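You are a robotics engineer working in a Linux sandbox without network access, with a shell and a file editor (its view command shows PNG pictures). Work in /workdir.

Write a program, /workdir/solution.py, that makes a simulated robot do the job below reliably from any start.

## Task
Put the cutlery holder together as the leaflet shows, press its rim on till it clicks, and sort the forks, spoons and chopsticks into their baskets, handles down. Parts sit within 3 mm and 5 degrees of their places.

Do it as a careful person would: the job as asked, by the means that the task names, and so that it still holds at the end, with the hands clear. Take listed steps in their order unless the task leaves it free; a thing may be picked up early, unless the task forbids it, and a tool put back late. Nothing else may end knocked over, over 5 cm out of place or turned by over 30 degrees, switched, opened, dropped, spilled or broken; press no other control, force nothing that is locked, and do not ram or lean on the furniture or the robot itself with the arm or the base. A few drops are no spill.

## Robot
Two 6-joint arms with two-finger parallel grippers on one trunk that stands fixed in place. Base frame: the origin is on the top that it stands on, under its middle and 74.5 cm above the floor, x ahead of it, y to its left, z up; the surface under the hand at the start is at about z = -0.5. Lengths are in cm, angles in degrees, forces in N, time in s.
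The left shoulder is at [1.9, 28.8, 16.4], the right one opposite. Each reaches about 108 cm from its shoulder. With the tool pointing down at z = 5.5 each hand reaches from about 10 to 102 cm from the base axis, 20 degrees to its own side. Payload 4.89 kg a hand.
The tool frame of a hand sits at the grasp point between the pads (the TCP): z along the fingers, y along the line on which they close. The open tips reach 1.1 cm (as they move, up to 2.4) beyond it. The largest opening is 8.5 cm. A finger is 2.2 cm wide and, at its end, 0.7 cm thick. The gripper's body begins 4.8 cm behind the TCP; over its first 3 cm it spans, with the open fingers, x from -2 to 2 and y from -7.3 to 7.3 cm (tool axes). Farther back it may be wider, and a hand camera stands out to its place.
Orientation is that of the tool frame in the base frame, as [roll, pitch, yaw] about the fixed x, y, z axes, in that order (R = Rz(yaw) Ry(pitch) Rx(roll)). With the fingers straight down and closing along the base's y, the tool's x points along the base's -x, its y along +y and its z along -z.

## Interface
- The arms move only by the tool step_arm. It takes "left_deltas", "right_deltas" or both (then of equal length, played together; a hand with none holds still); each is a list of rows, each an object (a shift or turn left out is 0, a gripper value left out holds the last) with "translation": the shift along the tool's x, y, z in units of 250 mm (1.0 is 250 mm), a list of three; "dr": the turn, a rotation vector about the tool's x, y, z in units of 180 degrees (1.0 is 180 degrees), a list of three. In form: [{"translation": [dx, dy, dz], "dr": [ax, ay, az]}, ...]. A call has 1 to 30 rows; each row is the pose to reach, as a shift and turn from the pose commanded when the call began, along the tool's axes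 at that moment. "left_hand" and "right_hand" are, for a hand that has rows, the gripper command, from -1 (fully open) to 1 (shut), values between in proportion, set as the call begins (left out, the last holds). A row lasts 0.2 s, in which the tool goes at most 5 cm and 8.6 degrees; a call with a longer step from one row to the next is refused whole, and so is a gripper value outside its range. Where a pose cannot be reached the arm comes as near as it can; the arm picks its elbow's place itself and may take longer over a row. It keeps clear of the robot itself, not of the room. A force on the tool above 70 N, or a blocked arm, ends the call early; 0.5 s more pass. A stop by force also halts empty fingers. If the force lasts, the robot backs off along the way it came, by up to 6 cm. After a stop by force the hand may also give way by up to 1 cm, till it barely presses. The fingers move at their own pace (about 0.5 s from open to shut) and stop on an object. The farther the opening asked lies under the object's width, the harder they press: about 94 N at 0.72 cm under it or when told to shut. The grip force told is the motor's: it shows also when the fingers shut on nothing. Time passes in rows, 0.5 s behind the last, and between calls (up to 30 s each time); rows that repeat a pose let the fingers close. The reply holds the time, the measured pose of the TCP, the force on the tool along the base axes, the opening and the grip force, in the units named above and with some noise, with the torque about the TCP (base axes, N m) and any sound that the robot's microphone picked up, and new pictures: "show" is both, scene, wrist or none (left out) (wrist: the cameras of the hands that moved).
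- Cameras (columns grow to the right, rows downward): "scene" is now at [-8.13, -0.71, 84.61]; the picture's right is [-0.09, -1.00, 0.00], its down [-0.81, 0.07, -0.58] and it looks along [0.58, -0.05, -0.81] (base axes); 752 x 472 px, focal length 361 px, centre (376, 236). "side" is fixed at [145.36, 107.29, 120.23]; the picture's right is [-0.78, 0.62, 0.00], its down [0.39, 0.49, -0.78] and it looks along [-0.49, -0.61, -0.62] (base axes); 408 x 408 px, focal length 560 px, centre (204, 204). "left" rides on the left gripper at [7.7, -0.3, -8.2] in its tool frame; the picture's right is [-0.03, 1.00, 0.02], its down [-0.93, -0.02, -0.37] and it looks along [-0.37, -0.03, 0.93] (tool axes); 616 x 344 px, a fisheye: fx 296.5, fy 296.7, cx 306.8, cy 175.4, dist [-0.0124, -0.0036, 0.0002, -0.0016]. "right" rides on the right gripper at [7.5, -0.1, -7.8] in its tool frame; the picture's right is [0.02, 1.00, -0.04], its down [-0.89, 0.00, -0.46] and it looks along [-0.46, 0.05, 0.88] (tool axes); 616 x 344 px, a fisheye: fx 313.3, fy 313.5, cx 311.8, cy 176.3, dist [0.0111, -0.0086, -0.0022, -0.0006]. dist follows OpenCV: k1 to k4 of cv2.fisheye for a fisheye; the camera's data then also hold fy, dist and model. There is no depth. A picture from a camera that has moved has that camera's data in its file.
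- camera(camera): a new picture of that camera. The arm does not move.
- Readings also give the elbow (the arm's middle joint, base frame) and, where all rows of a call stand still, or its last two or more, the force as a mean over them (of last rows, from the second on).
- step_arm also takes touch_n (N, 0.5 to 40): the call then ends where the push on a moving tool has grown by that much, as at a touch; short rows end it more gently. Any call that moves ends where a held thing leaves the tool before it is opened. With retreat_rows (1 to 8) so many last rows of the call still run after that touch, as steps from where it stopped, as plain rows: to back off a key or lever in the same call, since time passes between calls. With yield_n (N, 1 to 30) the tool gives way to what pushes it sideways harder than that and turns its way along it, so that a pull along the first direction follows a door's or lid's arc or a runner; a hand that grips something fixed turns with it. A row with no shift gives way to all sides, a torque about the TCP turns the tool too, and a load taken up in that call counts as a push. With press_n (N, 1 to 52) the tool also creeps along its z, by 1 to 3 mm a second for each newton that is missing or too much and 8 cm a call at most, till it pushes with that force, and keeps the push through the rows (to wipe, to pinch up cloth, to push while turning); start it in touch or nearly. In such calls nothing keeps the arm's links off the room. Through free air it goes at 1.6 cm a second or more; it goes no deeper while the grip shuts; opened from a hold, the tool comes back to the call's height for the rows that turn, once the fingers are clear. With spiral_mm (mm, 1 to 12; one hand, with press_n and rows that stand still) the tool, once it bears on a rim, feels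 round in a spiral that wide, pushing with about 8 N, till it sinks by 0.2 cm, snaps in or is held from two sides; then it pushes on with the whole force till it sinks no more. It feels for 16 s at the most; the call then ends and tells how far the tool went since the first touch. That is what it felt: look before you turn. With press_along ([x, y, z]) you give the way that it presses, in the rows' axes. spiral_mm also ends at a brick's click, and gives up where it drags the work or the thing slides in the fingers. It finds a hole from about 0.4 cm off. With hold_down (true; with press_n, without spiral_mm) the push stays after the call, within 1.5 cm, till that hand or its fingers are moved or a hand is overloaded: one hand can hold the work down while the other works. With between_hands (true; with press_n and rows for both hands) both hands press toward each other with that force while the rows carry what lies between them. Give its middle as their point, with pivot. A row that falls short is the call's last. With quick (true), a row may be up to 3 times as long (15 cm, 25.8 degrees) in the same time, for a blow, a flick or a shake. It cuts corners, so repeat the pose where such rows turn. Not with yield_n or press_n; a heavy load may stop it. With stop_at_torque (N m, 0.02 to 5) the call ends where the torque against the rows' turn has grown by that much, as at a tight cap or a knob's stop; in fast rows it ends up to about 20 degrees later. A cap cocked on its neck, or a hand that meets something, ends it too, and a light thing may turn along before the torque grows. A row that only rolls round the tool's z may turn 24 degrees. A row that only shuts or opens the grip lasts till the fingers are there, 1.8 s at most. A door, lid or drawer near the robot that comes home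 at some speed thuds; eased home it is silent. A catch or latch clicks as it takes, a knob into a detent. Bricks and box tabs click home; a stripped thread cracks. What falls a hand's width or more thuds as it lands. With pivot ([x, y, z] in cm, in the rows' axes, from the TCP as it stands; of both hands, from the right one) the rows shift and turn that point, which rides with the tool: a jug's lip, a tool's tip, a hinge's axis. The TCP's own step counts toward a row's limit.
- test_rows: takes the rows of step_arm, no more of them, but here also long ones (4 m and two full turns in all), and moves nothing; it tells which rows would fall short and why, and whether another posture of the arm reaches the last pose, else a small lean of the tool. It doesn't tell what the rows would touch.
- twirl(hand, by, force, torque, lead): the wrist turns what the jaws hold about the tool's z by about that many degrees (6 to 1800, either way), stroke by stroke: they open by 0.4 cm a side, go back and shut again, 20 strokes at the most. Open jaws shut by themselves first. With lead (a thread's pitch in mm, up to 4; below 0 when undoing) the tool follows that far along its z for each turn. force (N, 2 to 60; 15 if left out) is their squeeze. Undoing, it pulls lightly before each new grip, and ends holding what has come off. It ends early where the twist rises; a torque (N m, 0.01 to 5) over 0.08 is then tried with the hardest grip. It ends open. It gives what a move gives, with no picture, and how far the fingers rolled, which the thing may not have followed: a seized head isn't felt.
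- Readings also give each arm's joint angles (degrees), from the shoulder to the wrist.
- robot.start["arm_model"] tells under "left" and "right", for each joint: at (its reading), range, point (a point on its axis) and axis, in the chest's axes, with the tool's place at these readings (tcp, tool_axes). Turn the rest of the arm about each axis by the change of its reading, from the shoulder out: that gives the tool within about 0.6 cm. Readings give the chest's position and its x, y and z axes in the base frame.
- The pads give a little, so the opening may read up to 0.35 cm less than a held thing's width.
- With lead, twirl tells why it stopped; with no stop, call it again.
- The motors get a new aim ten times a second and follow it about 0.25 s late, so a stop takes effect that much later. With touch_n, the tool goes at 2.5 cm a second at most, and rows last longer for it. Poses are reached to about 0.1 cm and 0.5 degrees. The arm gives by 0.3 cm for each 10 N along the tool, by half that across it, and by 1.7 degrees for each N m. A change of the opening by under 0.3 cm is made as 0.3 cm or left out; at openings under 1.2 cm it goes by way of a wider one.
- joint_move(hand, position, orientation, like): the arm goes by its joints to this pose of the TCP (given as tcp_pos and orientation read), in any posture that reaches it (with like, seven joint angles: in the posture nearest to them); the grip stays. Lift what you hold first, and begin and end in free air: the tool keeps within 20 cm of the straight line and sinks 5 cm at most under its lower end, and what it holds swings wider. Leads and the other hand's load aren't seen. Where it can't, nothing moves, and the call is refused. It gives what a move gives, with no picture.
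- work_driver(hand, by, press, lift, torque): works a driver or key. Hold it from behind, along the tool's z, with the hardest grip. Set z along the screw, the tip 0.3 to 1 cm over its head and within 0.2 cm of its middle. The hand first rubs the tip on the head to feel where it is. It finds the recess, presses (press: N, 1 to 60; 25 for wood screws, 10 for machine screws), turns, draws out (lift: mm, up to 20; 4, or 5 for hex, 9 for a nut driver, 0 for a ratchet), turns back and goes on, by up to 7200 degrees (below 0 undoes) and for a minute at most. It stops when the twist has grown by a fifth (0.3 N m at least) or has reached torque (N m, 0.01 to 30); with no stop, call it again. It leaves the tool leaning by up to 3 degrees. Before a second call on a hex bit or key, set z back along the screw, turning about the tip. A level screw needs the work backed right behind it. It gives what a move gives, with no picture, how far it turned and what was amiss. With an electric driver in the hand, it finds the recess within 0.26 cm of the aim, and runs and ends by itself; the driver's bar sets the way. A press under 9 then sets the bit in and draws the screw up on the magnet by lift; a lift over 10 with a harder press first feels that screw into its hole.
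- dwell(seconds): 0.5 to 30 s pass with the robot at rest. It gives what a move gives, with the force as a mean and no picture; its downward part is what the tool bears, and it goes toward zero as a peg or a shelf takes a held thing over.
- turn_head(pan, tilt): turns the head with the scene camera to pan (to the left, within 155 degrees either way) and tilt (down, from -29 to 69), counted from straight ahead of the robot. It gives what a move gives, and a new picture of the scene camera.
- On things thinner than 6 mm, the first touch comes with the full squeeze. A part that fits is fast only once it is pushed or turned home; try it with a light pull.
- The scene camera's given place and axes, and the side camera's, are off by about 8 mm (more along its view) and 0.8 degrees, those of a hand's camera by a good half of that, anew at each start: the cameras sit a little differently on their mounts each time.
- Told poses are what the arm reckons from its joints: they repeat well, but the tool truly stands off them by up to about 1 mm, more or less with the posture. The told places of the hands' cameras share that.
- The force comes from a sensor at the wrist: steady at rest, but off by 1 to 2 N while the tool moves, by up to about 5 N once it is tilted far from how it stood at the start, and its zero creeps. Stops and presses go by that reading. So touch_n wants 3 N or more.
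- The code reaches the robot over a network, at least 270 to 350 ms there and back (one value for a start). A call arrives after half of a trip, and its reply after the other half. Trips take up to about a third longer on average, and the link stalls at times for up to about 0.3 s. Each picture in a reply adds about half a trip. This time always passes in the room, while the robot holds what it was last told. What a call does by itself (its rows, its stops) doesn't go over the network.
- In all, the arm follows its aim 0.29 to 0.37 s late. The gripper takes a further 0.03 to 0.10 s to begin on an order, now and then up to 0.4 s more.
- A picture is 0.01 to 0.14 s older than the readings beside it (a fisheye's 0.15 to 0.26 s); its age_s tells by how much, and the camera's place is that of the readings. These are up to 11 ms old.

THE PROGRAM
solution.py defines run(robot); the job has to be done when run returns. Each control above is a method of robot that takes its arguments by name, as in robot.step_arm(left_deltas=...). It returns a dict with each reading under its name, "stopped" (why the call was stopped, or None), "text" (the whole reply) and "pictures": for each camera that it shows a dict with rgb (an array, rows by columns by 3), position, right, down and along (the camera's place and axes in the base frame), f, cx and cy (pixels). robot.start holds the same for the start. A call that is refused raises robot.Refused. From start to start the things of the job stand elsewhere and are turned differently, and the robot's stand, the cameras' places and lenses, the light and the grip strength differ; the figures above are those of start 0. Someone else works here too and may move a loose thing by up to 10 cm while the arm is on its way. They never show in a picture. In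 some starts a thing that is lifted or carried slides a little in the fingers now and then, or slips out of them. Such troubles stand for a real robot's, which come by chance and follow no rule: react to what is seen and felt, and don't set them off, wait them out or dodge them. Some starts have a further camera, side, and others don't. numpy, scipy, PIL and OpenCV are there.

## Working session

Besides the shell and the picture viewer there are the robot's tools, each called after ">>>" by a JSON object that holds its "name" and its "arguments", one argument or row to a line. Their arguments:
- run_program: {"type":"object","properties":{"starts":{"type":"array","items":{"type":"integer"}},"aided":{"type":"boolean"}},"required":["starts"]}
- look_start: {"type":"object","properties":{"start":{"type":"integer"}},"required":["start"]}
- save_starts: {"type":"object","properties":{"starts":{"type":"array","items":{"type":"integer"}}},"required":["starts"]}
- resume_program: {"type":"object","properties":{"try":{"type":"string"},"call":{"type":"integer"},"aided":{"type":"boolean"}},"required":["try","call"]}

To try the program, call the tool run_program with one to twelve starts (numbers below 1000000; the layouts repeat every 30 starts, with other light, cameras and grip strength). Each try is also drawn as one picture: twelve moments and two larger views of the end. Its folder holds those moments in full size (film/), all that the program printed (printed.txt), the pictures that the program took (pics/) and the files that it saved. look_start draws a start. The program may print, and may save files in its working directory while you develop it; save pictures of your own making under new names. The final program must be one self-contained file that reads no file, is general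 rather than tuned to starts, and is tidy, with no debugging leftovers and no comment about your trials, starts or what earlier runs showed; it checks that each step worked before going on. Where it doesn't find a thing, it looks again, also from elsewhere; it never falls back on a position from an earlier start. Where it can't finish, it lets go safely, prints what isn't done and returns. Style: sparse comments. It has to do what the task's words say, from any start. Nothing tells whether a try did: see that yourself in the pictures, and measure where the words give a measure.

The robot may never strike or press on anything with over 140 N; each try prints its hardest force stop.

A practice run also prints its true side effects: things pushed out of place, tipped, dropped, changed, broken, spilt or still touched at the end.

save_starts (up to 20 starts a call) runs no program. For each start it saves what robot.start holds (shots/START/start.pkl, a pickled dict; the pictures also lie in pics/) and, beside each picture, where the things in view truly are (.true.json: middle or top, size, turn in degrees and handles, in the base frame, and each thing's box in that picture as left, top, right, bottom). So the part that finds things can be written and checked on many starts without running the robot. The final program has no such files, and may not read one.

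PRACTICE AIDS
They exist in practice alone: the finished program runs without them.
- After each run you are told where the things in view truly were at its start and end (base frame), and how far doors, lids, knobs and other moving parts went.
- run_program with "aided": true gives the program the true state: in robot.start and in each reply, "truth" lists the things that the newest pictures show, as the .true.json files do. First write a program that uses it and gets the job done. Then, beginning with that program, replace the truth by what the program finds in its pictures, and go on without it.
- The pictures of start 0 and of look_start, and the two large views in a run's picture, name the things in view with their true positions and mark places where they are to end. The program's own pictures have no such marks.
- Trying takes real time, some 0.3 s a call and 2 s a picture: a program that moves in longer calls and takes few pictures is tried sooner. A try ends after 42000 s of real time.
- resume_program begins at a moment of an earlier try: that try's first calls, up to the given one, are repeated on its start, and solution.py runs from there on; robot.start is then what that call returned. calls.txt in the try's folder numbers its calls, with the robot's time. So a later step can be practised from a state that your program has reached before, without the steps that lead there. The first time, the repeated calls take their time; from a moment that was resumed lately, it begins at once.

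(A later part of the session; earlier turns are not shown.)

```bash
cd /workdir && cat src/25_search.py src/30_things.py src/55_grasps.py
```

```text
def level_grid(half_x, half_y, cell):
    x, y = (np.arange(-round(half / cell), round(half / cell) + 1) * cell for half in (half_x, half_y))
    return np.stack(np.broadcast_arrays(x[:, None], y[None], 0.0), -1)


class Stencil:
    """Seeks a footprint in pictures as seen from straight above, at the footprint's level."""

    def __init__(self, footprint, level, feature, yaws, halo=0.8, cell=0.25):
        self.level, self.feature, self.yaws, self.cell = level, feature, yaws, cell
        x, y, _ = level_grid(16, 16, 0.1).transpose(2, 0, 1)
        inside = footprint(x, y)
        around = (cv2.distanceTransform(np.uint8(~inside), cv2.DIST_L2, 5) < halo * 10) & ~inside
        self.radius = np.hypot(x, y)[around].max()
        sector = np.round(np.arctan2(y / y[around].max(), x / x[around].max()) * 2 / np.pi) % 4
        parts = [(inside, around)] + [(inside & (sector == k), around & (sector == k)) for k in range(4)]
        self.whole, *self.parts = [cv2.GaussianBlur(np.float32(a / a.sum() - b / b.sum()), (0, 0), 4 * cell) * (10 * cell) ** 2
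                                   for a, b in parts]

    def guesses(self, views, centre, half, count):
        """The likeliest poses round a point of the surface, each with its score."""
        points = level_grid(half[0] + self.radius + 1, half[1] + self.radius + 1, self.cell) + centre + [0, 0, self.level]
        plan, cover = np.zeros((2, *points.shape[:2]), np.float32)
        for view in views:
            seen = cv2.resize(np.float32(view.sees(points[::3, ::3])), plan.shape[::-1]) > 0.9
            weight = seen * (40 / np.linalg.norm(points - view.eye, axis=-1)) ** 6
            rgb = view.sample(view.project(points), cv2.GaussianBlur(view.rgb, (0, 0), 0.6)).clip(0) + 4
            plan += weight * self.feature(rgb)
            cover += weight
        plan /= cover + 1e-9
        grid = level_grid(self.radius, self.radius, self.cell)

        def turned(kernel, yaw):
            return cv2.remap(kernel, np.float32(apply(turn(z=-yaw), grid)[..., 1::-1] * 10 + 160), None, cv2.INTER_LINEAR)

        best, best_yaw = np.full(plan.shape, -9, np.float32), np.zeros(plan.shape)
        for yaw in self.yaws:
            score = cv2.filter2D(plan, -1, turned(self.whole, yaw))
            best_yaw[score > best] = yaw
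            best = np.maximum(best, score)
        peaks = (best == cv2.dilate(best, np.ones((7, 7)))) & (abs(points - centre)[..., :2] <= half).all(-1)
        found, r = [], len(grid) // 2
        for i, j in np.argwhere(peaks)[np.argsort(-best[peaks])[:60]]:
            scores = [(plan[i - r:i + r + 1, j - r:j + r + 1] * turned(part, best_yaw[i, j])).sum() for part in self.parts]
            found.append((flat(*points[i, j, :2], centre[2], best_yaw[i, j]), (best[i, j] + min(scores)) / 2))
        return sorted(found, key=lambda guess: -guess[1])[:count]


# ---------------------------------------------------------------- things

MAT = 0.8
TRAY_FLOOR, TRAY_WALL = 0.6, 1.5
SLEEVE_HEIGHT, BASKET_HEIGHT, TAB_HEIGHT, RIM_HEIGHT = 8.4, 8.3, 10.4, 1.3
RIM_SEAT, SLOT_FLOOR = 7.8, 0.4
PITCH = 7.72
SLOT_X, SLOT_Y = 1.45, 1.8
SLOTS = [(x, y) for x in (-SLOT_X, SLOT_X) for y in (-SLOT_Y, SLOT_Y)]


def not_wood(rgb):
    return -((rgb[..., 0] - rgb[..., 2]) / rgb.sum(-1)).clip(-0.08, 0.3) * 4


TRAY = Shape(frame_edges(4.1, 12.4, TRAY_WALL, trim=1) + frame_edges(4.06, 12.4, 0, -1, trim=1), black_on_wood,
             [Box((-4.1, -12.4, 0), (4.1, 12.4, TRAY_WALL))], outline=True)
TRAY_STENCIL = Stencil(lambda x, y: (abs(x) < 4.2) & (abs(y) < 12.4), 1.2, not_wood, range(-24, 25, 2), 1.1, 0.4)

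SHEET = shift(z=0.3) @ turn(y=-30)
SHEET_HALF, SHEET_HEIGHT = 21.0, 29.7


def sheet_edges(step):
    up, slant = (0, 0, 1), SHEET[:3, 2]
    low, high = (apply(SHEET, [[0, -SHEET_HALF, h], [0, SHEET_HALF, h]]) for h in (0, SHEET_HEIGHT))
    return (edge(*low, up, -slant, 3) + edge(*high, up, slant, 3)
            + edge(low[0], high[0], up, (0, -1, 0), step) + edge(low[1], high[1], up, (0, 1, 0), step))


LEAFLET = Shape(sheet_edges(2), pale_on_dark,
                [Box((-0.4, -SHEET_HALF, 0), (0, SHEET_HALF, SHEET_HEIGHT), SHEET), 
                 Box((0, -14, 0), (2, 14, 22), shift(-18.5) @ turn(y=9))])
LEAFLET_FOOT = Box((-19.5, -SHEET_HALF, 0), (0, SHEET_HALF, 3))
LEAFLET_FROM_ABOVE = Shape(sheet_edges(6) + frame_edges(9.75, SHEET_HALF, 0.3, at=(-9.75, 0)), any_step, [],
                           hiding=[Box((-0.4, 0.5 - SHEET_HALF, 0.5), (-0.2, SHEET_HALF - 0.5, SHEET_HEIGHT - 0.5), SHEET)])


def rim_edges():
    pieces = frame_edges(3.81, 12.1, RIM_HEIGHT, trim=1) + frame_edges(3.81, 12.1, 0, -1, trim=1)
    for y in (-PITCH, 0, PITCH):
        pieces += frame_edges(2.875, 3.45, RIM_HEIGHT, 1, -1, (0, y), 0.5) + frame_edges(2.875, 3.45, 0.8, -1, -1, (0, y), 0.5)
    return pieces


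def sleeve_edges():
    pieces = frame_edges(3.27, 11.63, SLEEVE_HEIGHT, trim=0.5)
    for y in (-PITCH / 2, PITCH / 2):
        pieces += edge((-2.8, y, SLEEVE_HEIGHT - 0.3), (2.8, y, SLEEVE_HEIGHT - 0.3), (0, 0, 1), (0, 1, 0))
    return pieces


def basket_shape(funnel):
    pieces = frame_edges(3, 3.6, BASKET_HEIGHT) + post_edges(3, 3.6, 0.5, BASKET_HEIGHT)
    pieces += frame_edges(0.2, 2.15, TAB_HEIGHT, trim=0.05) + post_edges(0.2, 2.15, BASKET_HEIGHT, TAB_HEIGHT)
    for slot in SLOTS:
        pieces += frame_edges(*funnel, BASKET_HEIGHT, 1, -1, slot)
    tab = Box((-0.2, -2.15, BASKET_HEIGHT), (0.2, 2.15, TAB_HEIGHT))
    return Shape(pieces, any_step, [Box((-3, -3.6, 0), (3, 3.6, BASKET_HEIGHT)), tab], hiding=[tab])


def ladder(outer, window):
    """The footprint of a frame with three windows."""
    return lambda x, y: (abs(x) < outer[0]) & (abs(y) < outer[1]) & (
        (abs(x) > window[0]) | (np.minimum(abs(y), abs(abs(y) - PITCH)) > window[1]))


def standing_out(feature, size, most):
    """The feature as far as it stands out from its surroundings in thin strokes."""
    return lambda rgb: cv2.morphologyEx(feature(rgb), cv2.MORPH_TOPHAT, np.ones((size, size))).clip(0, most) / most


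def colour_excess(rgb, channel):
    others = np.delete(rgb, channel, -1)
    return rgb[..., channel] - 0.7 * others.max(-1) - 0.45 * others.min(-1)


class Thing:
    def __init__(self, name, shape, pose, kind=None, placed=False):
        self.name, self.shape, self.pose, self.kind, self.placed = name, shape, pose, kind, placed

    @property
    def place(self):
        return self.pose[:3, 3]

    def on_either_face(self, fit):
        """Tries a way of fitting with each face up, and keeps the face that fits clearly better."""
        fits = {self.shape: fit(self.shape)}
        if fits[self.shape][1] < 0.8:
            fits.update({face: fit(face) for face in self.kind.faces if face is not self.shape})
        self.shape = max(fits, key=lambda face: max(fits[face][1], 0.45) + 0.06 * (face is self.shape))
        return fits[self.shape]


class Kind:
    """A sort of loose thing, and how to find it."""
    slack = LEVEL
    second_thoughts = [shift(x, y) for x in (-0.6, 0, 0.6) for y in (-0.6, 0, 0.6)]

    def __init__(self, name, shape, stencil, count=1):
        self.name, self.shape, self.stencil, self.count = name, shape, stencil, count
        self.faces, self.seated_shape = [shape], shape.on_any_ground()

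    def variants(self, guess):
        return [guess]

    def fit(self, shape, views, pose, reaches=(8, 5, 3, 2)):
        return refine(shape, views, pose, self.slack, reaches)

    def refit(self, shape, views, pose):
        """The best fit near a pose that is about right."""
        fits = [self.fit(shape, views, pose, reaches) for reaches in ((4, 3, 2), (8, 5, 3, 2), (14, 9, 5, 3, 2))]
        if best_fit(fits)[1] < 0.75:
            fits += [self.fit(shape, views, pose @ change, (6, 4, 3, 2)) for change in self.second_thoughts]
        return best_fit(fits)

    def sits_at(self, views, pose):
        slack = (0.1, 0.1, 0.05, 0.2, 0.2, 0.5)
        score = max(refine(self.seated_shape, views, pose, slack, reaches)[1] for reaches in ((3, 2), (5, 3, 2)))
        note('sits', self.name, '%.2f' % score)
        return score > 0.57

    def find(self, views, centre, half):
        """Things that may be of this kind, with their scores."""
        for guess, score in self.stencil.guesses(views, centre, half, 2 * self.count + 6):
            if score > 0.03:
                near = nearest_views(views, self.shape, guess)
                pose, score = best_fit(self.fit(self.shape, near, T) for T in self.variants(guess))
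                thing = Thing(self.name, self.shape, pose, self)
                if 0.4 < score < 0.65:
                    thing.pose, score = thing.on_either_face(lambda face: self.refit(face, near, pose))
                yield thing, score


class Basket(Kind):
    slack = (3, 3, 0.7, 15, 15, 20)

    def __init__(self, name, channel, funnel):
        def top(x, y):
            return (abs(x) < 3) & (abs(y) < 3.6) & ((abs(abs(x) - SLOT_X) > funnel[0]) | (abs(abs(y) - SLOT_Y) > funnel[1]))

        def tint(rgb):
            return (colour_excess(rgb, channel) / (cv2.dilate(rgb[..., channel], np.ones((9, 9))) + 10)).clip(0) * 3

        super().__init__(name, basket_shape(funnel), Stencil(top, BASKET_HEIGHT - 0.3, tint, range(-90, 90, 10)))
        self.channel = channel
        self.seated_shape.edges = self.shape.edges[(abs(self.shape.edges[:, 0, :2]) < (2.9, 3.5)).all(1)]

    def variants(self, guess):
        leans = ((0, 0), (9, 0), (-9, 0), (0, 9), (0, -9))
        return [guess @ twist([0, 0, BASKET_HEIGHT, x, y, 0]) @ flat(0, 0, -BASKET_HEIGHT, yaw) for yaw in (0, 90) for x, y in leans]

    def fit(self, shape, views, pose, reaches=(8, 5, 3, 2)):
        pose, score = super().fit(shape, views, pose, reaches)
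        return pose, score * self.has_colour(views, pose)

    def has_colour(self, views, pose):
        spots = apply(pose, [(x, y, BASKET_HEIGHT) for x in (-2.6, -1.5, 1.5, 2.6) for y in (-3.2, 0, 3.2)])
        rgb = np.concatenate([view.sample(view.project(spots))[view.sees(spots)] for view in views])
        return len(rgb) > 0 and np.median(colour_excess(rgb, self.channel) / (rgb.max(-1) + 5)) > 0.12

    def sits_at(self, views, pose):
        return super().sits_at(views, pose) and self.has_colour(views, pose)


class Piece(Kind):
    slack = (3, 3, 0.3, 0, 2, 15)
    second_thoughts = [flat(x, 0, z, yaw) for x in (-0.6, 0, 0.6) for z in (-MAT, 0, MAT) for yaw in (0, 180)]

    def __init__(self, name, shape, feature, level, turn_range):
        def outline(x, y):
            return abs(y) < np.interp(x, shape.spine[:, 0], shape.half, 0, 0)

        super().__init__(name, shape, Stencil(outline, level, feature, turn_range, 0.7), 4)
        if not shape.square:
            self.faces.append(shape.turned_over())

    def variants(self, guess):
        return [guess @ flat(x, 0, 0, yaw) for x in (-2, -1, 0, 1, 2) for yaw in (0, 180)]


RIM = Kind("rim", Shape(rim_edges(), black_on_wood, [Box((-3.81, -12.1, 0), (3.81, 12.1, RIM_HEIGHT))], outline=True),
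           Stencil(ladder((3.85, 12.15), (2.85, 3.4)), 1.0, not_wood, range(-90, 90, 3)))
SLEEVE = Kind("sleeve", Shape(sleeve_edges(), bright_line, [Box((-3.4, -11.7, 0), (3.4, 11.7, SLEEVE_HEIGHT))]),
              Stencil(ladder((3.55, 11.9), (3.0, 3.55)), SLEEVE_HEIGHT, standing_out(steeliness, 5, 0.4), range(-90, 90, 2)))
GREEN_BASKET = Basket("green basket", 1, (0.88, 0.88))
BLUE_BASKET = Basket("blue basket", 2, (0.97, 1.24))
RED_BASKET = Basket("red basket", 0, (0.97, 1.24))
CHOPSTICK = Piece("chopstick", Rod([(-10.5, 0.33, 1.05, 0), (10.5, 0.17, 1.05, 0)], None, red_on_plain),
                  standing_out(redness, 7, 0.5), 1.05, range(-90, 90, 2))
SPOON = Piece("spoon", Rod([(-7.87, 0.4, 0.33, 0), (-7.4, 0.62, 0.3, 0), (-6.2, 0.67, 0.38, 0), (-3, 0.56, 0.73, 0),
                            (0, 0.4, 1.12, 0), (2.2, 0.43, 1.09, 0), (3, 1.05, 1.05, 0.4), (4, 1.55, 1.1, 0.85),
                            (5.1, 1.7, 1.12, 1), (6.2, 1.55, 1.17, 0.85), (7.2, 1.02, 1.2, 0.45), (7.83, 0.35, 1.2, 0)],
                           0.1, pale_on_dark), standing_out(paleness, 17, 0.7), 0.9, range(-180, 180, 4))
FORK = Piece("fork", Rod([(-8.25, 0.4, 0.33, 0), (-7.7, 0.64, 0.3, 0), (-6.5, 0.67, 0.37, 0), (-3, 0.56, 0.75, 0),
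                          (0, 0.41, 1.11, 0), (1.8, 0.41, 0.91, 0), (3, 1.02, 0.52, 0), (4.2, 1.28, 0.33, 0),
                          (6, 1.2, 0.37, 0), (8.19, 1.02, 1.15, 0)],
                         0.1, pale_on_dark), standing_out(paleness, 17, 0.7), 0.6, range(-180, 180, 4))


KINDS = (SLEEVE, GREEN_BASKET, BLUE_BASKET, RED_BASKET, RIM, CHOPSTICK, SPOON, FORK)


# ---------------------------------------------------------------- grasps

class Grasp:
    """The tool's pose on a thing. One that is not `final` serves only to set the thing down elsewhere."""

    def __init__(self, point, yaw, tilt, width, opening, cost=0.0, final=True):
        corner = np.copysign(1.1, tilt)
        self.pose = (flat(*point, yaw) @ shift(corner * (abs(tilt) / 45 - 1)) @ pointing((0, 0, 0), 0, tilt)
                     @ shift(-corner, 0, -tip_reach(width)))
        self.point, self.width, self.opening, self.cost, self.final = point, width, opening, cost, final

    def slim(self):
        """The same, opened just enough to let go."""
        grasp = copy.copy(self)
        grasp.opening, grasp.cost = min(self.width + 0.8, WIDEST), 0.0
        return grasp


def sleeve_grasps():
    return [Grasp((0, 0, SLEEVE_HEIGHT - 2.5), yaw, tilt, 6.8, WIDEST, abs(tilt) / 20)
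            for yaw in (90, -90) for tilt in (0, 20, -20, 40, -40)]


def basket_grasps():
    tilts = (0, 20, -20, 35, -35, 50, -50, 62, -62)
    return ([Grasp((0, 0, BASKET_HEIGHT + 0.3), yaw, tilt, 0.4, 3.0, abs(tilt) / 20) for yaw in (90, -90) for tilt in tilts]
            + [Grasp((0, 0, BASKET_HEIGHT - 2.8), yaw, tilt, 7.2, WIDEST, 2 + abs(tilt) / 20, False) for yaw in (0, 180) for tilt in tilts])


def rim_grasps():
    return [Grasp((x, y, 0.72), yaw, 0, 0.8, 3.0) for x in (-1.5, 1.5) for y in (-PITCH / 2, PITCH / 2) for yaw in (0, 180)]


def piece_grasps(rod, places):
    """The final ones point toward the handle's end, so that the hand leans down when the piece is upright."""
    grasps = []
    for cost, x in enumerate(places):
        for opening, extra in ((2.6, cost), (1.7, cost + 1.5)):
            for yaw, ahead in ((180, 1), (0, -1)):
                for tilt in (-55, -45, -35, -25, -12, 0, 12, 25, 35, 45):
                    final = tilt * ahead >= 25 and x - rod.spine[0, 0] > 8.5
                    grasps.append(Grasp((x, 0, 0.15), yaw, tilt, rod.width(x), opening, extra + abs(tilt) / 40, final))
    return grasps


GRASPS = {SLEEVE: sleeve_grasps(), GREEN_BASKET: basket_grasps(), BLUE_BASKET: basket_grasps(), RED_BASKET: basket_grasps(),
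          RIM: rim_grasps(), CHOPSTICK: piece_grasps(CHOPSTICK.shape, (0.9, -1.8, 3.5)),
          SPOON: piece_grasps(SPOON.shape, (0.9, -3.5)), FORK: piece_grasps(FORK.shape, (0.6, -3.5))}
LEAFLET_GRASPS = [Grasp((-0.1, y, SHEET_HEIGHT - 3), yaw, tilt, 0.2, 5.0, abs(y) / 4 + abs(tilt) / 30)
                  for y in (0, 3, -3) for yaw in (90, -90) for tilt in (0, 20, -20, 35, -35, 50, -50)]
```

```bash
cd /workdir && cat src/40_arm.py src/50_cell.py
```

```text
# ---------------------------------------------------------------- arms

class Trouble(Exception):
    """A step did not work."""


DOWN = turn(y=180)
WIDEST = 8.5
TUCKS = (0, -8, -16, -24, -32)
UPPER_ARM, FOREARM, WRIST_OFFSET, WRIST_LINK, HAND = 42.5, 39.2, 13.4, 10.0, 24.21


def pointing(position, yaw, tilt=0.0):
    return flat(*position, yaw) @ turn(y=-tilt) @ DOWN


def tip_reach(width):
    """How far the finger tips lie beyond the TCP at this opening."""
    return np.sqrt(5.7 ** 2 - (width / 2 - 0.55) ** 2) - 3.27


def finger_boxes(width):
    tip = tip_reach(width)
    finger = [Box((-1.3, width / 2 - 0.1, tip - 4), (1.3, width / 2 + 1.5, tip + 0.2)),
              Box((-2.1, 0, -9), (2.1, max(6.5, width / 2 + 3.3), tip - 6)),
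              Box((-2.1, width / 2, tip - 6), (2.1, width / 2 + 3.6, tip - 3.6))]
    return finger + [box.at(turn(z=180)) for box in finger]


def hand_spheres(width):
    y, tip = width / 2, tip_reach(width)
    finger = [(x, y + 0.35, tip - z, 0.35) for x in (-0.78, 0, 0.78) for z in (0.33, 1.0)]
    finger += [(x, y + 0.65, tip - z, 0.65) for x in (-0.5, 0.5) for z in (1.35, 2.3, 3.2)]
    finger += [(x, y + 0.9, tip - 4.7, 1.0) for x in (-1, 1)]
    finger += [(0, y + 2.2, tip - 4.6, 1.3), (0, 0.65 * y + 4.0, tip / 2 - 5.7, 1.5), (0, 0.3 * y + 5.4, -7.3 - 0.3 * y, 1.7),
               (0, 0.3 * y + 1.4, -5.2, 2.2), (0, 2.8, -8, 2.6)]
    body = [(0, 0, z, 4.6) for z in (-12.5, -16, -20, -24, -27)] + [(8.1, 0, -10.1, 2.7), (5.2, 0, -11.6, 1.5), (-4, 0, -10, 3)]
    return np.vstack([finger, np.array(finger) * [1, -1, 1, 1], body])


def came_off(reply):
    return "left the tool" in (reply["stopped"] or "")


class Linkage:
    """The arm's geometry. Its angles are heading, lean, elbow, wrist pitch, wrist side angle and roll."""

    def __init__(self, base):
        self.base, self.inward = np.array(base, float), -np.sign(base[1])

    @staticmethod
    def plane(heading):
        c, s = np.cos(heading), np.sin(heading)
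        return np.stack([c, s, 0 * c], -1), np.stack([-s, c, 0 * c], -1)

    def angles(self, poses):
        x, z = poses[:, :3, 0], poses[:, :3, 2]
        wrist = poses[:, :3, 3] - HAND * z - self.base
        with np.errstate(invalid="ignore"):
            heading = np.arctan2(wrist[:, 1], wrist[:, 0])
            heading -= self.inward * np.arcsin(WRIST_OFFSET / np.hypot(wrist[:, 0], wrist[:, 1]))
            ahead, left = self.plane(heading)
            link = unit(np.cross(z, left))
            root = wrist - WRIST_LINK * link
            out, up = (root * ahead).sum(-1), root[:, 2]
            elbow = np.arccos((out ** 2 + up ** 2 - UPPER_ARM ** 2 - FOREARM ** 2) / (2 * UPPER_ARM * FOREARM))
        lean = np.arctan2(out, up) - np.arctan2(FOREARM * np.sin(elbow), UPPER_ARM + FOREARM * np.cos(elbow))
        pitch = np.arctan2(link[:, 2], (link * ahead).sum(-1))
        roll = np.arctan2((x * np.cross(link, z)).sum(-1), -(x * link).sum(-1))
        return np.degrees([heading, lean, elbow, pitch, np.arcsin((z * left).sum(-1).clip(-1, 1)), roll]).T

    @staticmethod
    def allows(angles, spare=0):
        heading, lean, elbow, pitch, side, roll = angles.T
        turns = np.array([heading, lean - 10, elbow - 87, lean + elbow + pitch - 103, side, roll]).T
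        return (abs(turns) < np.subtract([120, 75, 69, 160, 70, 173], spare)).all(-1)

    def joints(self, angles):
        """Elbow, forearm's end, wrist's root, and the tool's pose."""
        heading, lean, bend, pitch, side, roll = np.radians(angles).T[:, :, None]
        ahead, left = self.plane(heading[:, 0])
        up = np.array([0.0, 0.0, 1.0])
        elbow = self.base + UPPER_ARM * (np.sin(lean) * ahead + np.cos(lean) * up)
        end = elbow + FOREARM * (np.sin(lean + bend) * ahead + np.cos(lean + bend) * up)
        root = end + self.inward * WRIST_OFFSET * left
        link = np.cos(pitch) * ahead + np.sin(pitch) * up
        z = np.cos(side) * np.cross(left, link) + np.sin(side) * left
        x = np.sin(roll) * np.cross(link, z) - np.cos(roll) * link
        poses = np.tile(np.eye(4), (len(angles), 1, 1))
        poses[:, :3] = np.stack([x, np.cross(z, x), z, root + WRIST_LINK * link + HAND * z], -1)
        return elbow, end, root, poses

    def spheres(self, angles, carried):
        """Centres and radii that cover the links; `carried` are spheres in the tool's frame."""
        elbow, end, root, poses = self.joints(angles)
        inward = (root - end) / WRIST_OFFSET
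        wrist = poses[:, :3, 3] - HAND * poses[:, :3, 2]
        links = [(self.base + 4 * inward, self.base + 15.5 * inward, 3, 7.0),
                 (self.base + 13.8 * inward, elbow + 13.8 * inward, 13, 6.0), (elbow + 2 * inward, elbow + 15 * inward, 3, 7.0),
                 (elbow + 0.7 * inward, end + 0.7 * inward, 10, 5.0), (end - 1.5 * inward, root, 5, 5.2),
                 (1.2 * root - 0.2 * wrist, wrist, 4, 5.2)]
        held = np.einsum("nij,sj->nsi", poses[:, :3, :3], carried[:, :3]) + poses[:, None, :3, 3]
        centres = np.concatenate([np.linspace(a, b, n, axis=1) for a, b, n, _ in links] + [held], 1)
        return centres, np.concatenate([np.full(n, r) for _, _, n, r in links] + [carried[:, 3]])

    def sweep(self, a, b):
        """Poses on the way from one set of angles to another."""
        return self.joints(np.linspace(a, b, int(np.linalg.norm((b - a) * [0.7, 0.7, 0.5, 0.3, 0.3, 0.25])) + 2))[3]


class Arm:
    def __init__(self, cell, name):
        self.cell, self.name = cell, name
        start = cell.robot.start
        self.linkage = Linkage(np.add(start["chest position"], start["arm_model"][name]["point"][0]))
        self.lens = inv(self.pose) @ View(start["pictures"][name]).told
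        self.mount = np.eye(4)
        self.rest, self.outward_limit = self.pose, 0
        self.load = self.hold = self.held_width = self.source = None

    def reading(self, key):
        return np.array(self.cell.readings[f"{self.name}_{key}"], float)

    @property
    def pose(self):
        T = shift(*self.reading("tcp_pos"))
        T[:3, :3] = Rotation.from_euler("xyz", self.reading("orientation"), degrees=True).as_matrix()
        return T

    @property
    def width(self):
        return float(self.reading("width"))

    @property
    def other(self):
        return next(arm for arm in self.cell.arms if arm is not self)

    def outfit(self):
        """Spheres round the hand and its load."""
        points = apply(self.hold, self.load.shape.points()) if self.load else np.zeros((0, 3))
        return np.vstack([hand_spheres(self.width), np.c_[points, np.zeros(len(points))]])

    def clearance(self, poses, outfit=None, ignore=(), partner=None):
        """For each pose and obstacle the room between them; `partner` is a pose to assume for the other arm."""
        angles = self.linkage.angles(np.asarray(poses))
        centres, radii = self.linkage.spheres(np.nan_to_num(angles), self.outfit() if outfit is None else outfit)
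        room = list((Boxes(self.cell.obstacles(ignore)).distances(centres) - radii).min(-1))
        own = np.linalg.norm(centres[:, :29:2, None] - centres[:, None, 38:], axis=-1) - radii[:29:2, None] - radii[38:]
        partner = self.other.pose if partner is None else partner
        points, sizes = self.other.linkage.spheres(self.other.linkage.angles(partner[None]), self.other.outfit())
        apart = (cdist(centres.reshape(-1, 3), points[0]) - sizes).min(1).reshape(len(angles), -1) - radii
        return np.where(self.linkage.allows(angles), [*room, own.min((1, 2)) + 1.5, apart.min(1) - 1.5], -99.0).T

    def room(self, ways, width, ignore=()):
        """The least room along each of these rows of poses, with the other arm at rest unless it holds something."""
        ways = np.asarray(ways)
        room = np.full(len(ways), -99.0)
        angles = self.linkage.angles(ways.reshape(-1, 4, 4))
        ok = self.linkage.allows(angles, 3) & (-self.linkage.inward * angles[:, 0] < self.outward_limit)
        ok = ok.reshape(len(ways), -1).all(1)
        if ok.any():
            each = self.clearance(ways[ok].reshape(-1, 4, 4), hand_spheres(width), ignore, None if self.other.load else self.other.rest)
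            room[ok] = each.reshape(ok.sum(), -1).min(1)
        return room

    def size_up(self):
        """Finds how far the arm can swing outward between the leaflet and the camera's post, and where it rests."""
        headings = np.arange(-21, 90, 3)
        angles = np.array([(-self.linkage.inward * heading, lean, 45, 0, 0, 0) for lean in TUCKS for heading in headings])
        centres, radii = self.linkage.spheres(angles, hand_spheres(0))
        room = (Boxes(self.cell.obstacles()).distances(centres) - radii).min((0, 2)).reshape(len(TUCKS), -1)
        self.outward_limit = headings[np.cumprod(room[:, 1:] > 0.3, axis=1).sum(1).max()] + 1
        comfort = room.clip(max=1.5) - abs(headings) / 20 - abs(np.add(TUCKS, 16))[:, None] / 40
        self.rest = self.linkage.joints(angles)[3][comfort.argmax()]

    def effort(self, poses, start=None):
        angles = self.linkage.angles(np.array([self.pose if start is None else start, *poses]))
        effort = np.linalg.norm((angles[1:] - angles[0]) * [2, 2, 1.5, 1, 1, 0.7], axis=1)
        return np.where(self.linkage.allows(angles[1:]), effort, np.inf)

    def route(self, goal, margin):
        """A way to the goal that keeps clear of everything known, or None."""
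        ends = np.array([self.pose, goal])
        first, last = self.linkage.angles(ends)
        outfit = self.outfit()
        room = self.clearance(ends, outfit)
        if room[1].min() < -0.5:
            return None
        needed = np.minimum(np.where(room > -99, room, margin).min(0) - 0.2, margin)
        detours = [[]]
        for lift in (3, 8, 14, 22):
            raised = ends.copy()
            raised[:, 2, 3] = ends[:, 2, 3].max() + lift
            above = self.linkage.angles(raised)
            detours += [above[:1], above[1:], above]
        for lean in TUCKS:
            for forearm in (105, 85):
                tucked = np.array([first, last])
                tucked[:, 1:3] = lean, forearm - lean
                detours += [tucked, [detours[6][0], *tucked, detours[6][1]]]
        for spread in np.linspace(0.2, 1.5, 120):
            shares = np.sort(self.cell.random.random(2))[:, None]
            detours.append(first + shares * (last - first) + spread * self.cell.random.normal([0, -8, 0, 0, 0, 0], [15, 12, 12, 25, 20, 35], (2, 6)))
        for detour in detours:
            stops = np.array([first, *detour, last])
            if self.linkage.allows(stops[1:]).all():
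                path = np.concatenate([self.linkage.sweep(a, b) for a, b in zip(stops, stops[1:])])
                if all((self.clearance(part, outfit) >= needed).all() for part in (path[1::6], path[1:])):
                    return path
        return None

    def step(self, poses, width=None, **options):
        back = inv(self.pose)
        options[f"{self.name}_deltas"] = [{"translation": (D[:3, 3] / 25).tolist(), "dr": (rotvec(D) / 180).tolist()}
                                          for D in back @ np.asarray(poses)]
        if width is not None:
            options[f"{self.name}_hand"] = float(np.clip(1 - 2 * width / WIDEST, -1, 1))
        reply = self.cell.call("step_arm", **options)
        if self.load and (self.width < self.held_width - 0.25 or came_off(reply)):
            note('LOST', self.load.name, self.width, ps(self.pose))
            lost, self.load = self.load, None
            self.cell.things.remove(lost)
            raise Trouble(f"the {lost.name} slipped out of the fingers")
        return reply

    def follow(self, path, pace=4.2, **options):
        """Runs along a path at `pace` cm a row, easing in and out. False if something stopped it."""
        lengths = [max(d / pace, a / min(7.5, 1.5 + 1.5 * pace)) + 1e-6 for d, a in map(gap, path, path[1:])]
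        times = np.r_[0, np.cumsum(lengths)]
        k = np.arange(int(times[-1]) + 3)
        speeds = np.minimum(1, np.minimum(k + 1, k[::-1] + 1) / 3)
        places = np.interp(np.cumsum(speeds) / speeds.sum() * times[-1], times, np.arange(len(path)))
        rows = [blend(path[int(p)], path[min(int(p) + 1, len(path) - 1)], p % 1) for p in places]
        for part in np.array_split(np.array(rows), (len(rows) + 22) // 23):
            reply = self.step(part, **options)
            if came_off(reply):
                reached = np.argmin([sum(gap(self.pose, row)) for row in part])
                reply = self.step([*part[reached:], part[-1]], **options)
            if reply["stopped"]:
                return False
            distance, angle = gap(self.pose, part[-1])
            if distance > 0.7 or angle > 1.0:
                if distance > 3 or angle > 6:
                    raise Trouble(f"the {self.name} arm fell short")
                self.cell.call("dwell", seconds=0.5)
                self.step([part[-1]] * 2)
        return True

    def glide(self, goal, pace=2.0):
        if not self.follow(line(self.pose, goal), pace):
            raise Trouble(f"the {self.name} hand met something")

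    def feel(self, goal, force=5.0, pace=0.5):
        """Moves straight toward the goal till it touches something. True if it did."""
        return not self.follow(line(self.pose, goal), pace, touch_n=force)

    def go(self, goal):
        for margin, pace in ((2.0, 4.2), (0.2, 2.0)):
            path = self.route(goal, margin)
            if path is not None:
                if not self.follow(path, pace):
                    raise Trouble(f"the {self.name} arm met something")
                return True
        return False

    def park(self):
        return gap(self.pose, self.rest)[0] < 1 or self.go(self.rest)

    def reach(self, goal):
        """Goes to the goal if there is a free way. The other arm makes room first."""
        if not self.other.load:
            self.other.park()
        return self.go(goal)

    def rise(self, height, pace=2.5):
        self.glide(shift(z=height) @ self.pose, pace)

    def press(self, force, rows=5, **options):
        """Pushes straight down."""
        return self.step([self.pose] * rows, press_n=force, press_along=(-self.pose[2, :3]).tolist(), **options)

    def travel(self, goal):
        if not self.reach(goal):
            raise Trouble(f"the {self.name} arm has no free way")

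    def grip(self, width):
        if abs(self.width - width) > 0.15:
            self.step([self.pose] * 3, width)
        return self.width

    def picture(self):
        blinds = [box.at(arm.pose) for arm in self.cell.arms for box in finger_boxes(arm.width)]
        return View(self.cell.call("camera", camera=self.name)["pictures"][self.name], self.mount, blinds + self.cell.screens)

    def aim(self, eye, target, roll):
        """The tool's pose that puts the target in the middle of a picture taken from the eye."""
        along = unit(np.subtract(target, eye))
        down = unit(np.cross(along, turn(z=roll)[:3, 1]) + 1e-6)
        camera = shift(*eye)
        camera[:3, :3] = Rotation.from_matrix(np.array([np.cross(down, along), down, along]).T).as_matrix()
        return camera @ inv(self.lens)

    def look(self, target, offsets, rolls=range(-180, 180, 30), near=None):
        """A picture of the target from the first of these offsets that can be reached, or None."""
        for offset in offsets:
            poses = np.array([self.aim(np.add(target, offset), target, roll) for roll in rolls])
            poses = poses[self.room(poses[:, None], self.width) > 0.5]
            for pose in poses[np.argsort(self.effort(poses, near) + 150 * poses[:, 2, 2])[:2]]:
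                if self.reach(pose):
                    return self.picture()
        return None


# ---------------------------------------------------------------- the work place

def cone(distance, slant, bearings):
    return [turn(z=bearing)[:3, :3] @ turn(y=slant)[:3, 2] * distance for bearing in bearings]


class Cell:
    """The robot, and what it knows about the things round it."""

    def __init__(self, robot):
        self.robot, self.readings = robot, dict(robot.start)
        self.random = np.random.default_rng(0)
        self.arms = [Arm(self, "left"), Arm(self, "right")]
        self.things, self.unknown, self.sounds = [], [], ""
        self.tray = self.leaflet = self.crown = None

    def call(self, control, **arguments):
        try:
            reply = getattr(self.robot, control)(**arguments)
        except self.robot.Refused as refusal:
            raise Trouble(f"{control} was refused: {refusal}")
        self.readings.update(reply)
        self.sounds += str(reply.get("heard", ""))
        return reply

    @property
    def level(self):
        return self.tray.pose[2, 3]

    def obstacles(self, ignore=()):
        post, behind = Box((-12, -3.5, 0), (-4, 3.5, 95)), Box((-150, -150, -50), (-32, 150, 150))
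        wall = Box((-150, -150, -50), (150, -82, 150), self.tray.pose)
        top = Box((-150, -150, -50), (150, 150, -MAT if "mat" in ignore else 0), self.tray.pose)
        away = [*ignore, *(arm.load for arm in self.arms)]
        boxes = [box.at(thing.pose) for thing in self.things if thing not in away for box in thing.shape.boxes]
        return [post, behind, wall, top, *self.unknown, *boxes]

    def set_leaflet(self, pose):
        self.leaflet.pose = pose
        for arm in self.arms:
            arm.size_up()

    def settle(self, kind, pose, shape):
        """Notes that a thing of this kind is in its place on the holder."""
        self.things = [thing for thing in self.things if thing not in self.loose(kind) or gap(thing.pose, pose)[0] > 3]
        self.things.append(Thing(kind.name, shape, pose, kind, placed=True))
        if kind in (SLEEVE, RIM):
            self.crown = self.things[-1]

    @property
    def screens(self):
        return [] if self.crown is self.tray else [Box((-3.3, -11.7, 0), (3.3, 11.7, SLEEVE_HEIGHT), self.tray.pose)]

    def track_holder(self, views, part=None, least=0.0, radius=0.7):
        """Follows the holder by its uppermost part. False if that does not show near its known place."""
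        part = part or self.crown
        pieces = [(thing.shape, thing.pose) for thing in self.things if thing.placed and isinstance(thing.kind, Piece)]
        pieces += [(arm.load.shape, arm.pose @ arm.hold) for arm in self.arms if arm.load]
        views = [view.behind([box.at(pose) for shape, pose in pieces for box in shape.boxes]) for view in views]
        fits = [refine(part.shape, views, part.pose, reaches=reaches) for reaches in ((3, 2), (8, 5, 3, 2))]
        if best_fit(fits)[1] < 0.65:
            steps = np.linspace(-radius, radius, 2 * round(radius / 1.5) + 3)
            fits += [refine(part.shape, views, part.pose @ shift(x, y)) for x in steps for y in steps]
        pose, score = best_fit(fits)
        note('holder', ps(inv(part.pose) @ pose), '%.2f' % score)
        if score > 0.55 and displacement(part.shape, part.pose, pose) > least:
            motion = pose @ inv(part.pose)
            for thing in self.things:
                if thing.placed or thing is self.tray:
                    thing.pose = motion @ thing.pose
        return score > 0.55

    def get_bearings(self):
        """Finds the tray and the leaflet, and sets the hand cameras right."""
        self.overview()
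        self.unknown = [Box((-16, -65, 0), (30, 65, 11.5), self.tray.pose),
                        Box((-2, -SHEET_HALF - 3, 0), (2, SHEET_HALF + 3, SHEET_HEIGHT), self.leaflet.pose @ SHEET)]
        first = max(self.arms, key=lambda arm: arm.linkage.inward * self.leaflet.pose[1, 3])
        self.set_leaflet(self.leaflet.pose)
        self.calibrate(first, touch=True)
        pose = self.measure_leaflet(first)
        self.unknown.pop()
        self.set_leaflet(pose)
        views = self.survey(first)
        self.calibrate(first.other, touch=False)
        self.take_stock(views + self.survey(first.other), KINDS)
        self.unknown.pop()

    def survey(self, arm, turn_by=0):
        side, views = -arm.linkage.inward, []
        arm.grip(WIDEST)
        for x, y, height in ((4, 6, 42), (9, 31, 34), (-7, 36, 40)):
            offsets = cone(height, 20, [turn_by * side]) if turn_by else []
            offsets += cone(height, 10, [180]) + cone(height, 25, [-90 * side, 180]) + cone(height + 5, 40, [-90 * side, -135 * side])
            views.append(arm.look(apply(self.tray.pose, (x, side * y, 0)), offsets))
        return [view for view in views if view]

    def look_again(self, turn_by):
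        self.unknown.append(Box((-16, -65, 0), (30, 65, 11.5), self.tray.pose))
        try:
            views = [view for arm in self.arms for view in self.survey(arm, turn_by)]
        finally:
            self.unknown.pop()
        if not self.track_holder(nearest_views(views, self.crown.shape, self.crown.pose, 2), least=0.5, radius=11):
            raise Trouble("the holder was not found")
        self.take_stock(views, [kind for kind in KINDS if self.wanted(kind)])

    def wanted(self, kind):
        return kind.count - sum(thing.kind is kind and thing.placed for thing in self.things)

    def loose(self, *kinds):
        return [thing for thing in self.things if thing.kind in kinds and not thing.placed]

    def take_stock(self, views, kinds, centre=None, half=(32, 62)):
        """Replaces what is known of these kinds of things, within an area, by what the views show."""
        centre = np.r_[self.tray.place[:2] if centre is None else centre[:2], self.level]
        gone = [thing for thing in self.loose(*kinds) if (abs(thing.place - centre)[:2] < half).all()]
        self.things = [thing for thing in self.things if thing not in gone]
        found = [find for kind in kinds for find in kind.find(views, centre, half)]
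        for thing, score in sorted(found, key=lambda find: -find[1]):
            rivals = self.loose(SPOON, FORK) if thing.kind in (SPOON, FORK) else self.loose(thing.kind)
            taken = any((abs(apply(inv(rival.pose), thing.place)[:2]) < (12, 0.6)).all() for rival in rivals)
            if score > 0.56 and not taken and len(self.loose(thing.kind)) < self.wanted(thing.kind):
                self.things.append(thing)

    def overview(self):
        view = View(self.robot.start["pictures"]["scene"])
        for pan in (0, 15, -15, None):
            guess, score = best_fit(TRAY_STENCIL.guesses([view], np.array([50, 0, 0.3]), (22, 32), 1))
            if score > 0.25:
                tray = refine(TRAY, [view], guess, reaches=(4, 3, 2))[0]
                leaflet, score = best_fit(refine(LEAFLET_FROM_ABOVE, [view], tray @ shift(-16.5, y, -MAT), (5, 5, 1, 0, 0, 10), (10, 6, 4, 3))
                                          for y in range(-15, 16, 3))
                if score > 0.2:
                    leaflet[2, 3] = tray[2, 3] - MAT
                    self.tray, self.leaflet = Thing("tray", TRAY, tray), Thing("leaflet", LEAFLET, leaflet)
                    self.things, self.crown = [self.tray, self.leaflet], self.tray
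                    return
            if pan is not None:
                view = View(self.call("turn_head", pan=pan, tilt=58)["pictures"]["scene"])
        raise Trouble("the tray and the leaflet were not found")

    def calibrate(self, arm, touch):
        """Finds how the camera sits on the hand, from pictures of the tray taken all round."""
        side, yaw = -arm.linkage.inward, yaw_of(self.tray.pose)
        views = []
        for x, y, z, swing, tilt in ((-4, 0, 25, 0, 0), (-2, 5, 22, 70, 0), (-1, -3, 16, 110, -20), (-3, 0, 16, 155, 0),
                                     (2, 3, 17, 150, 30), (0, 6, 16, 90, 30), (-1, 0, 15, 20, 25), (-2, 0, 15, 0, 0)):
            pose = pointing(apply(self.tray.pose, (x, side * y, z)), yaw - side * swing, tilt)
            if arm.reach(pose):
                views.append(arm.picture())
        if len(views) < 4:
            raise Trouble(f"the {arm.name} camera cannot get round the tray")
        if touch:
            self.tray.pose = best_fit(TRAY_STENCIL.guesses(views[:1], self.tray.pose[:3, 3], (6, 6), 1) + [(self.tray.pose, 0.1)])[0]
            self.fit_mount(arm, views, 0.5)
            self.tray.pose[2, 3] = self.touch_tray(arm) - TRAY_FLOOR
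        if self.fit_mount(arm, views, 0.0) < 0.5:
            raise Trouble(f"the {arm.name} camera's pictures of the tray do not agree")

    def fit_mount(self, arm, views, height_slack):
        start, x = self.tray.pose, np.zeros(10)
        slack = np.array([0.5, 0.5, 1.0, 0.6, 0.6, 0.6, 2, 2, height_slack, 5])

        def arrange(x):
            arm.mount, self.tray.pose = twist((x * slack)[:6]), start @ flat(*(x * slack)[6:])
            for view in views:
                view.pose = view.told @ arm.mount

        def residuals(x):
            arrange(x)
            return np.concatenate([misses(view, self.tray.pose, f) * weights(f) for view, f in zip(views, found)] + [0.3 * x])

        for reach in (16, 12, 8, 4, 3, 2):
            arrange(x)
            found = [TRAY.match(view, self.tray.pose, reach) for view in views]
            x = least_squares(residuals, x, loss="cauchy", f_scale=0.3 * reach).x
        arrange(x)
        return agreement(TRAY, views, self.tray.pose)

    def touch_tray(self, arm):
        """The height of the tray's floor, by touch."""
        floor = pointing(apply(self.tray.pose, (0, 0, TRAY_FLOOR + tip_reach(0))), yaw_of(self.tray.pose))
        arm.travel(shift(z=13) @ floor)
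        arm.grip(0)
        height = None
        if not arm.feel(shift(z=1.2) @ floor, 6) and arm.feel(shift(z=-1.2) @ floor, 4, 0.15):
            height = arm.pose[2, 3] - tip_reach(0)
        arm.glide(shift(z=13) @ floor, 3)
        arm.grip(WIDEST)
        if height is None:
            raise Trouble("the tray's floor is not where it was seen")
        return height

    def measure_leaflet(self, arm):
        views, side = [], -arm.linkage.inward
        for bearings in ((0, 15, 30), (40, 25, -20), (-15, 55)):
            middle = apply(self.leaflet.pose @ SHEET, (0, 0, 14))
            view = arm.look(middle, cone(42, 42, side * np.array(bearings)), (-120, -90, -60, 60, 90, 120, 150, -150))
            views += [view] if view else []
            if len(views) > 1:
                start = flat(*self.leaflet.pose[:2, 3], self.level - MAT, yaw_of(self.leaflet.pose))
                pose, score = best_fit(refine(LEAFLET, views, start @ shift(x, y), reaches=(16, 10, 5, 3))
                                       for x in (-2, 0, 2) for y in (-6, -3, 0, 3, 6))
                if score > 0.3:
                    return pose
        raise Trouble("the leaflet's place is not clear")
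```

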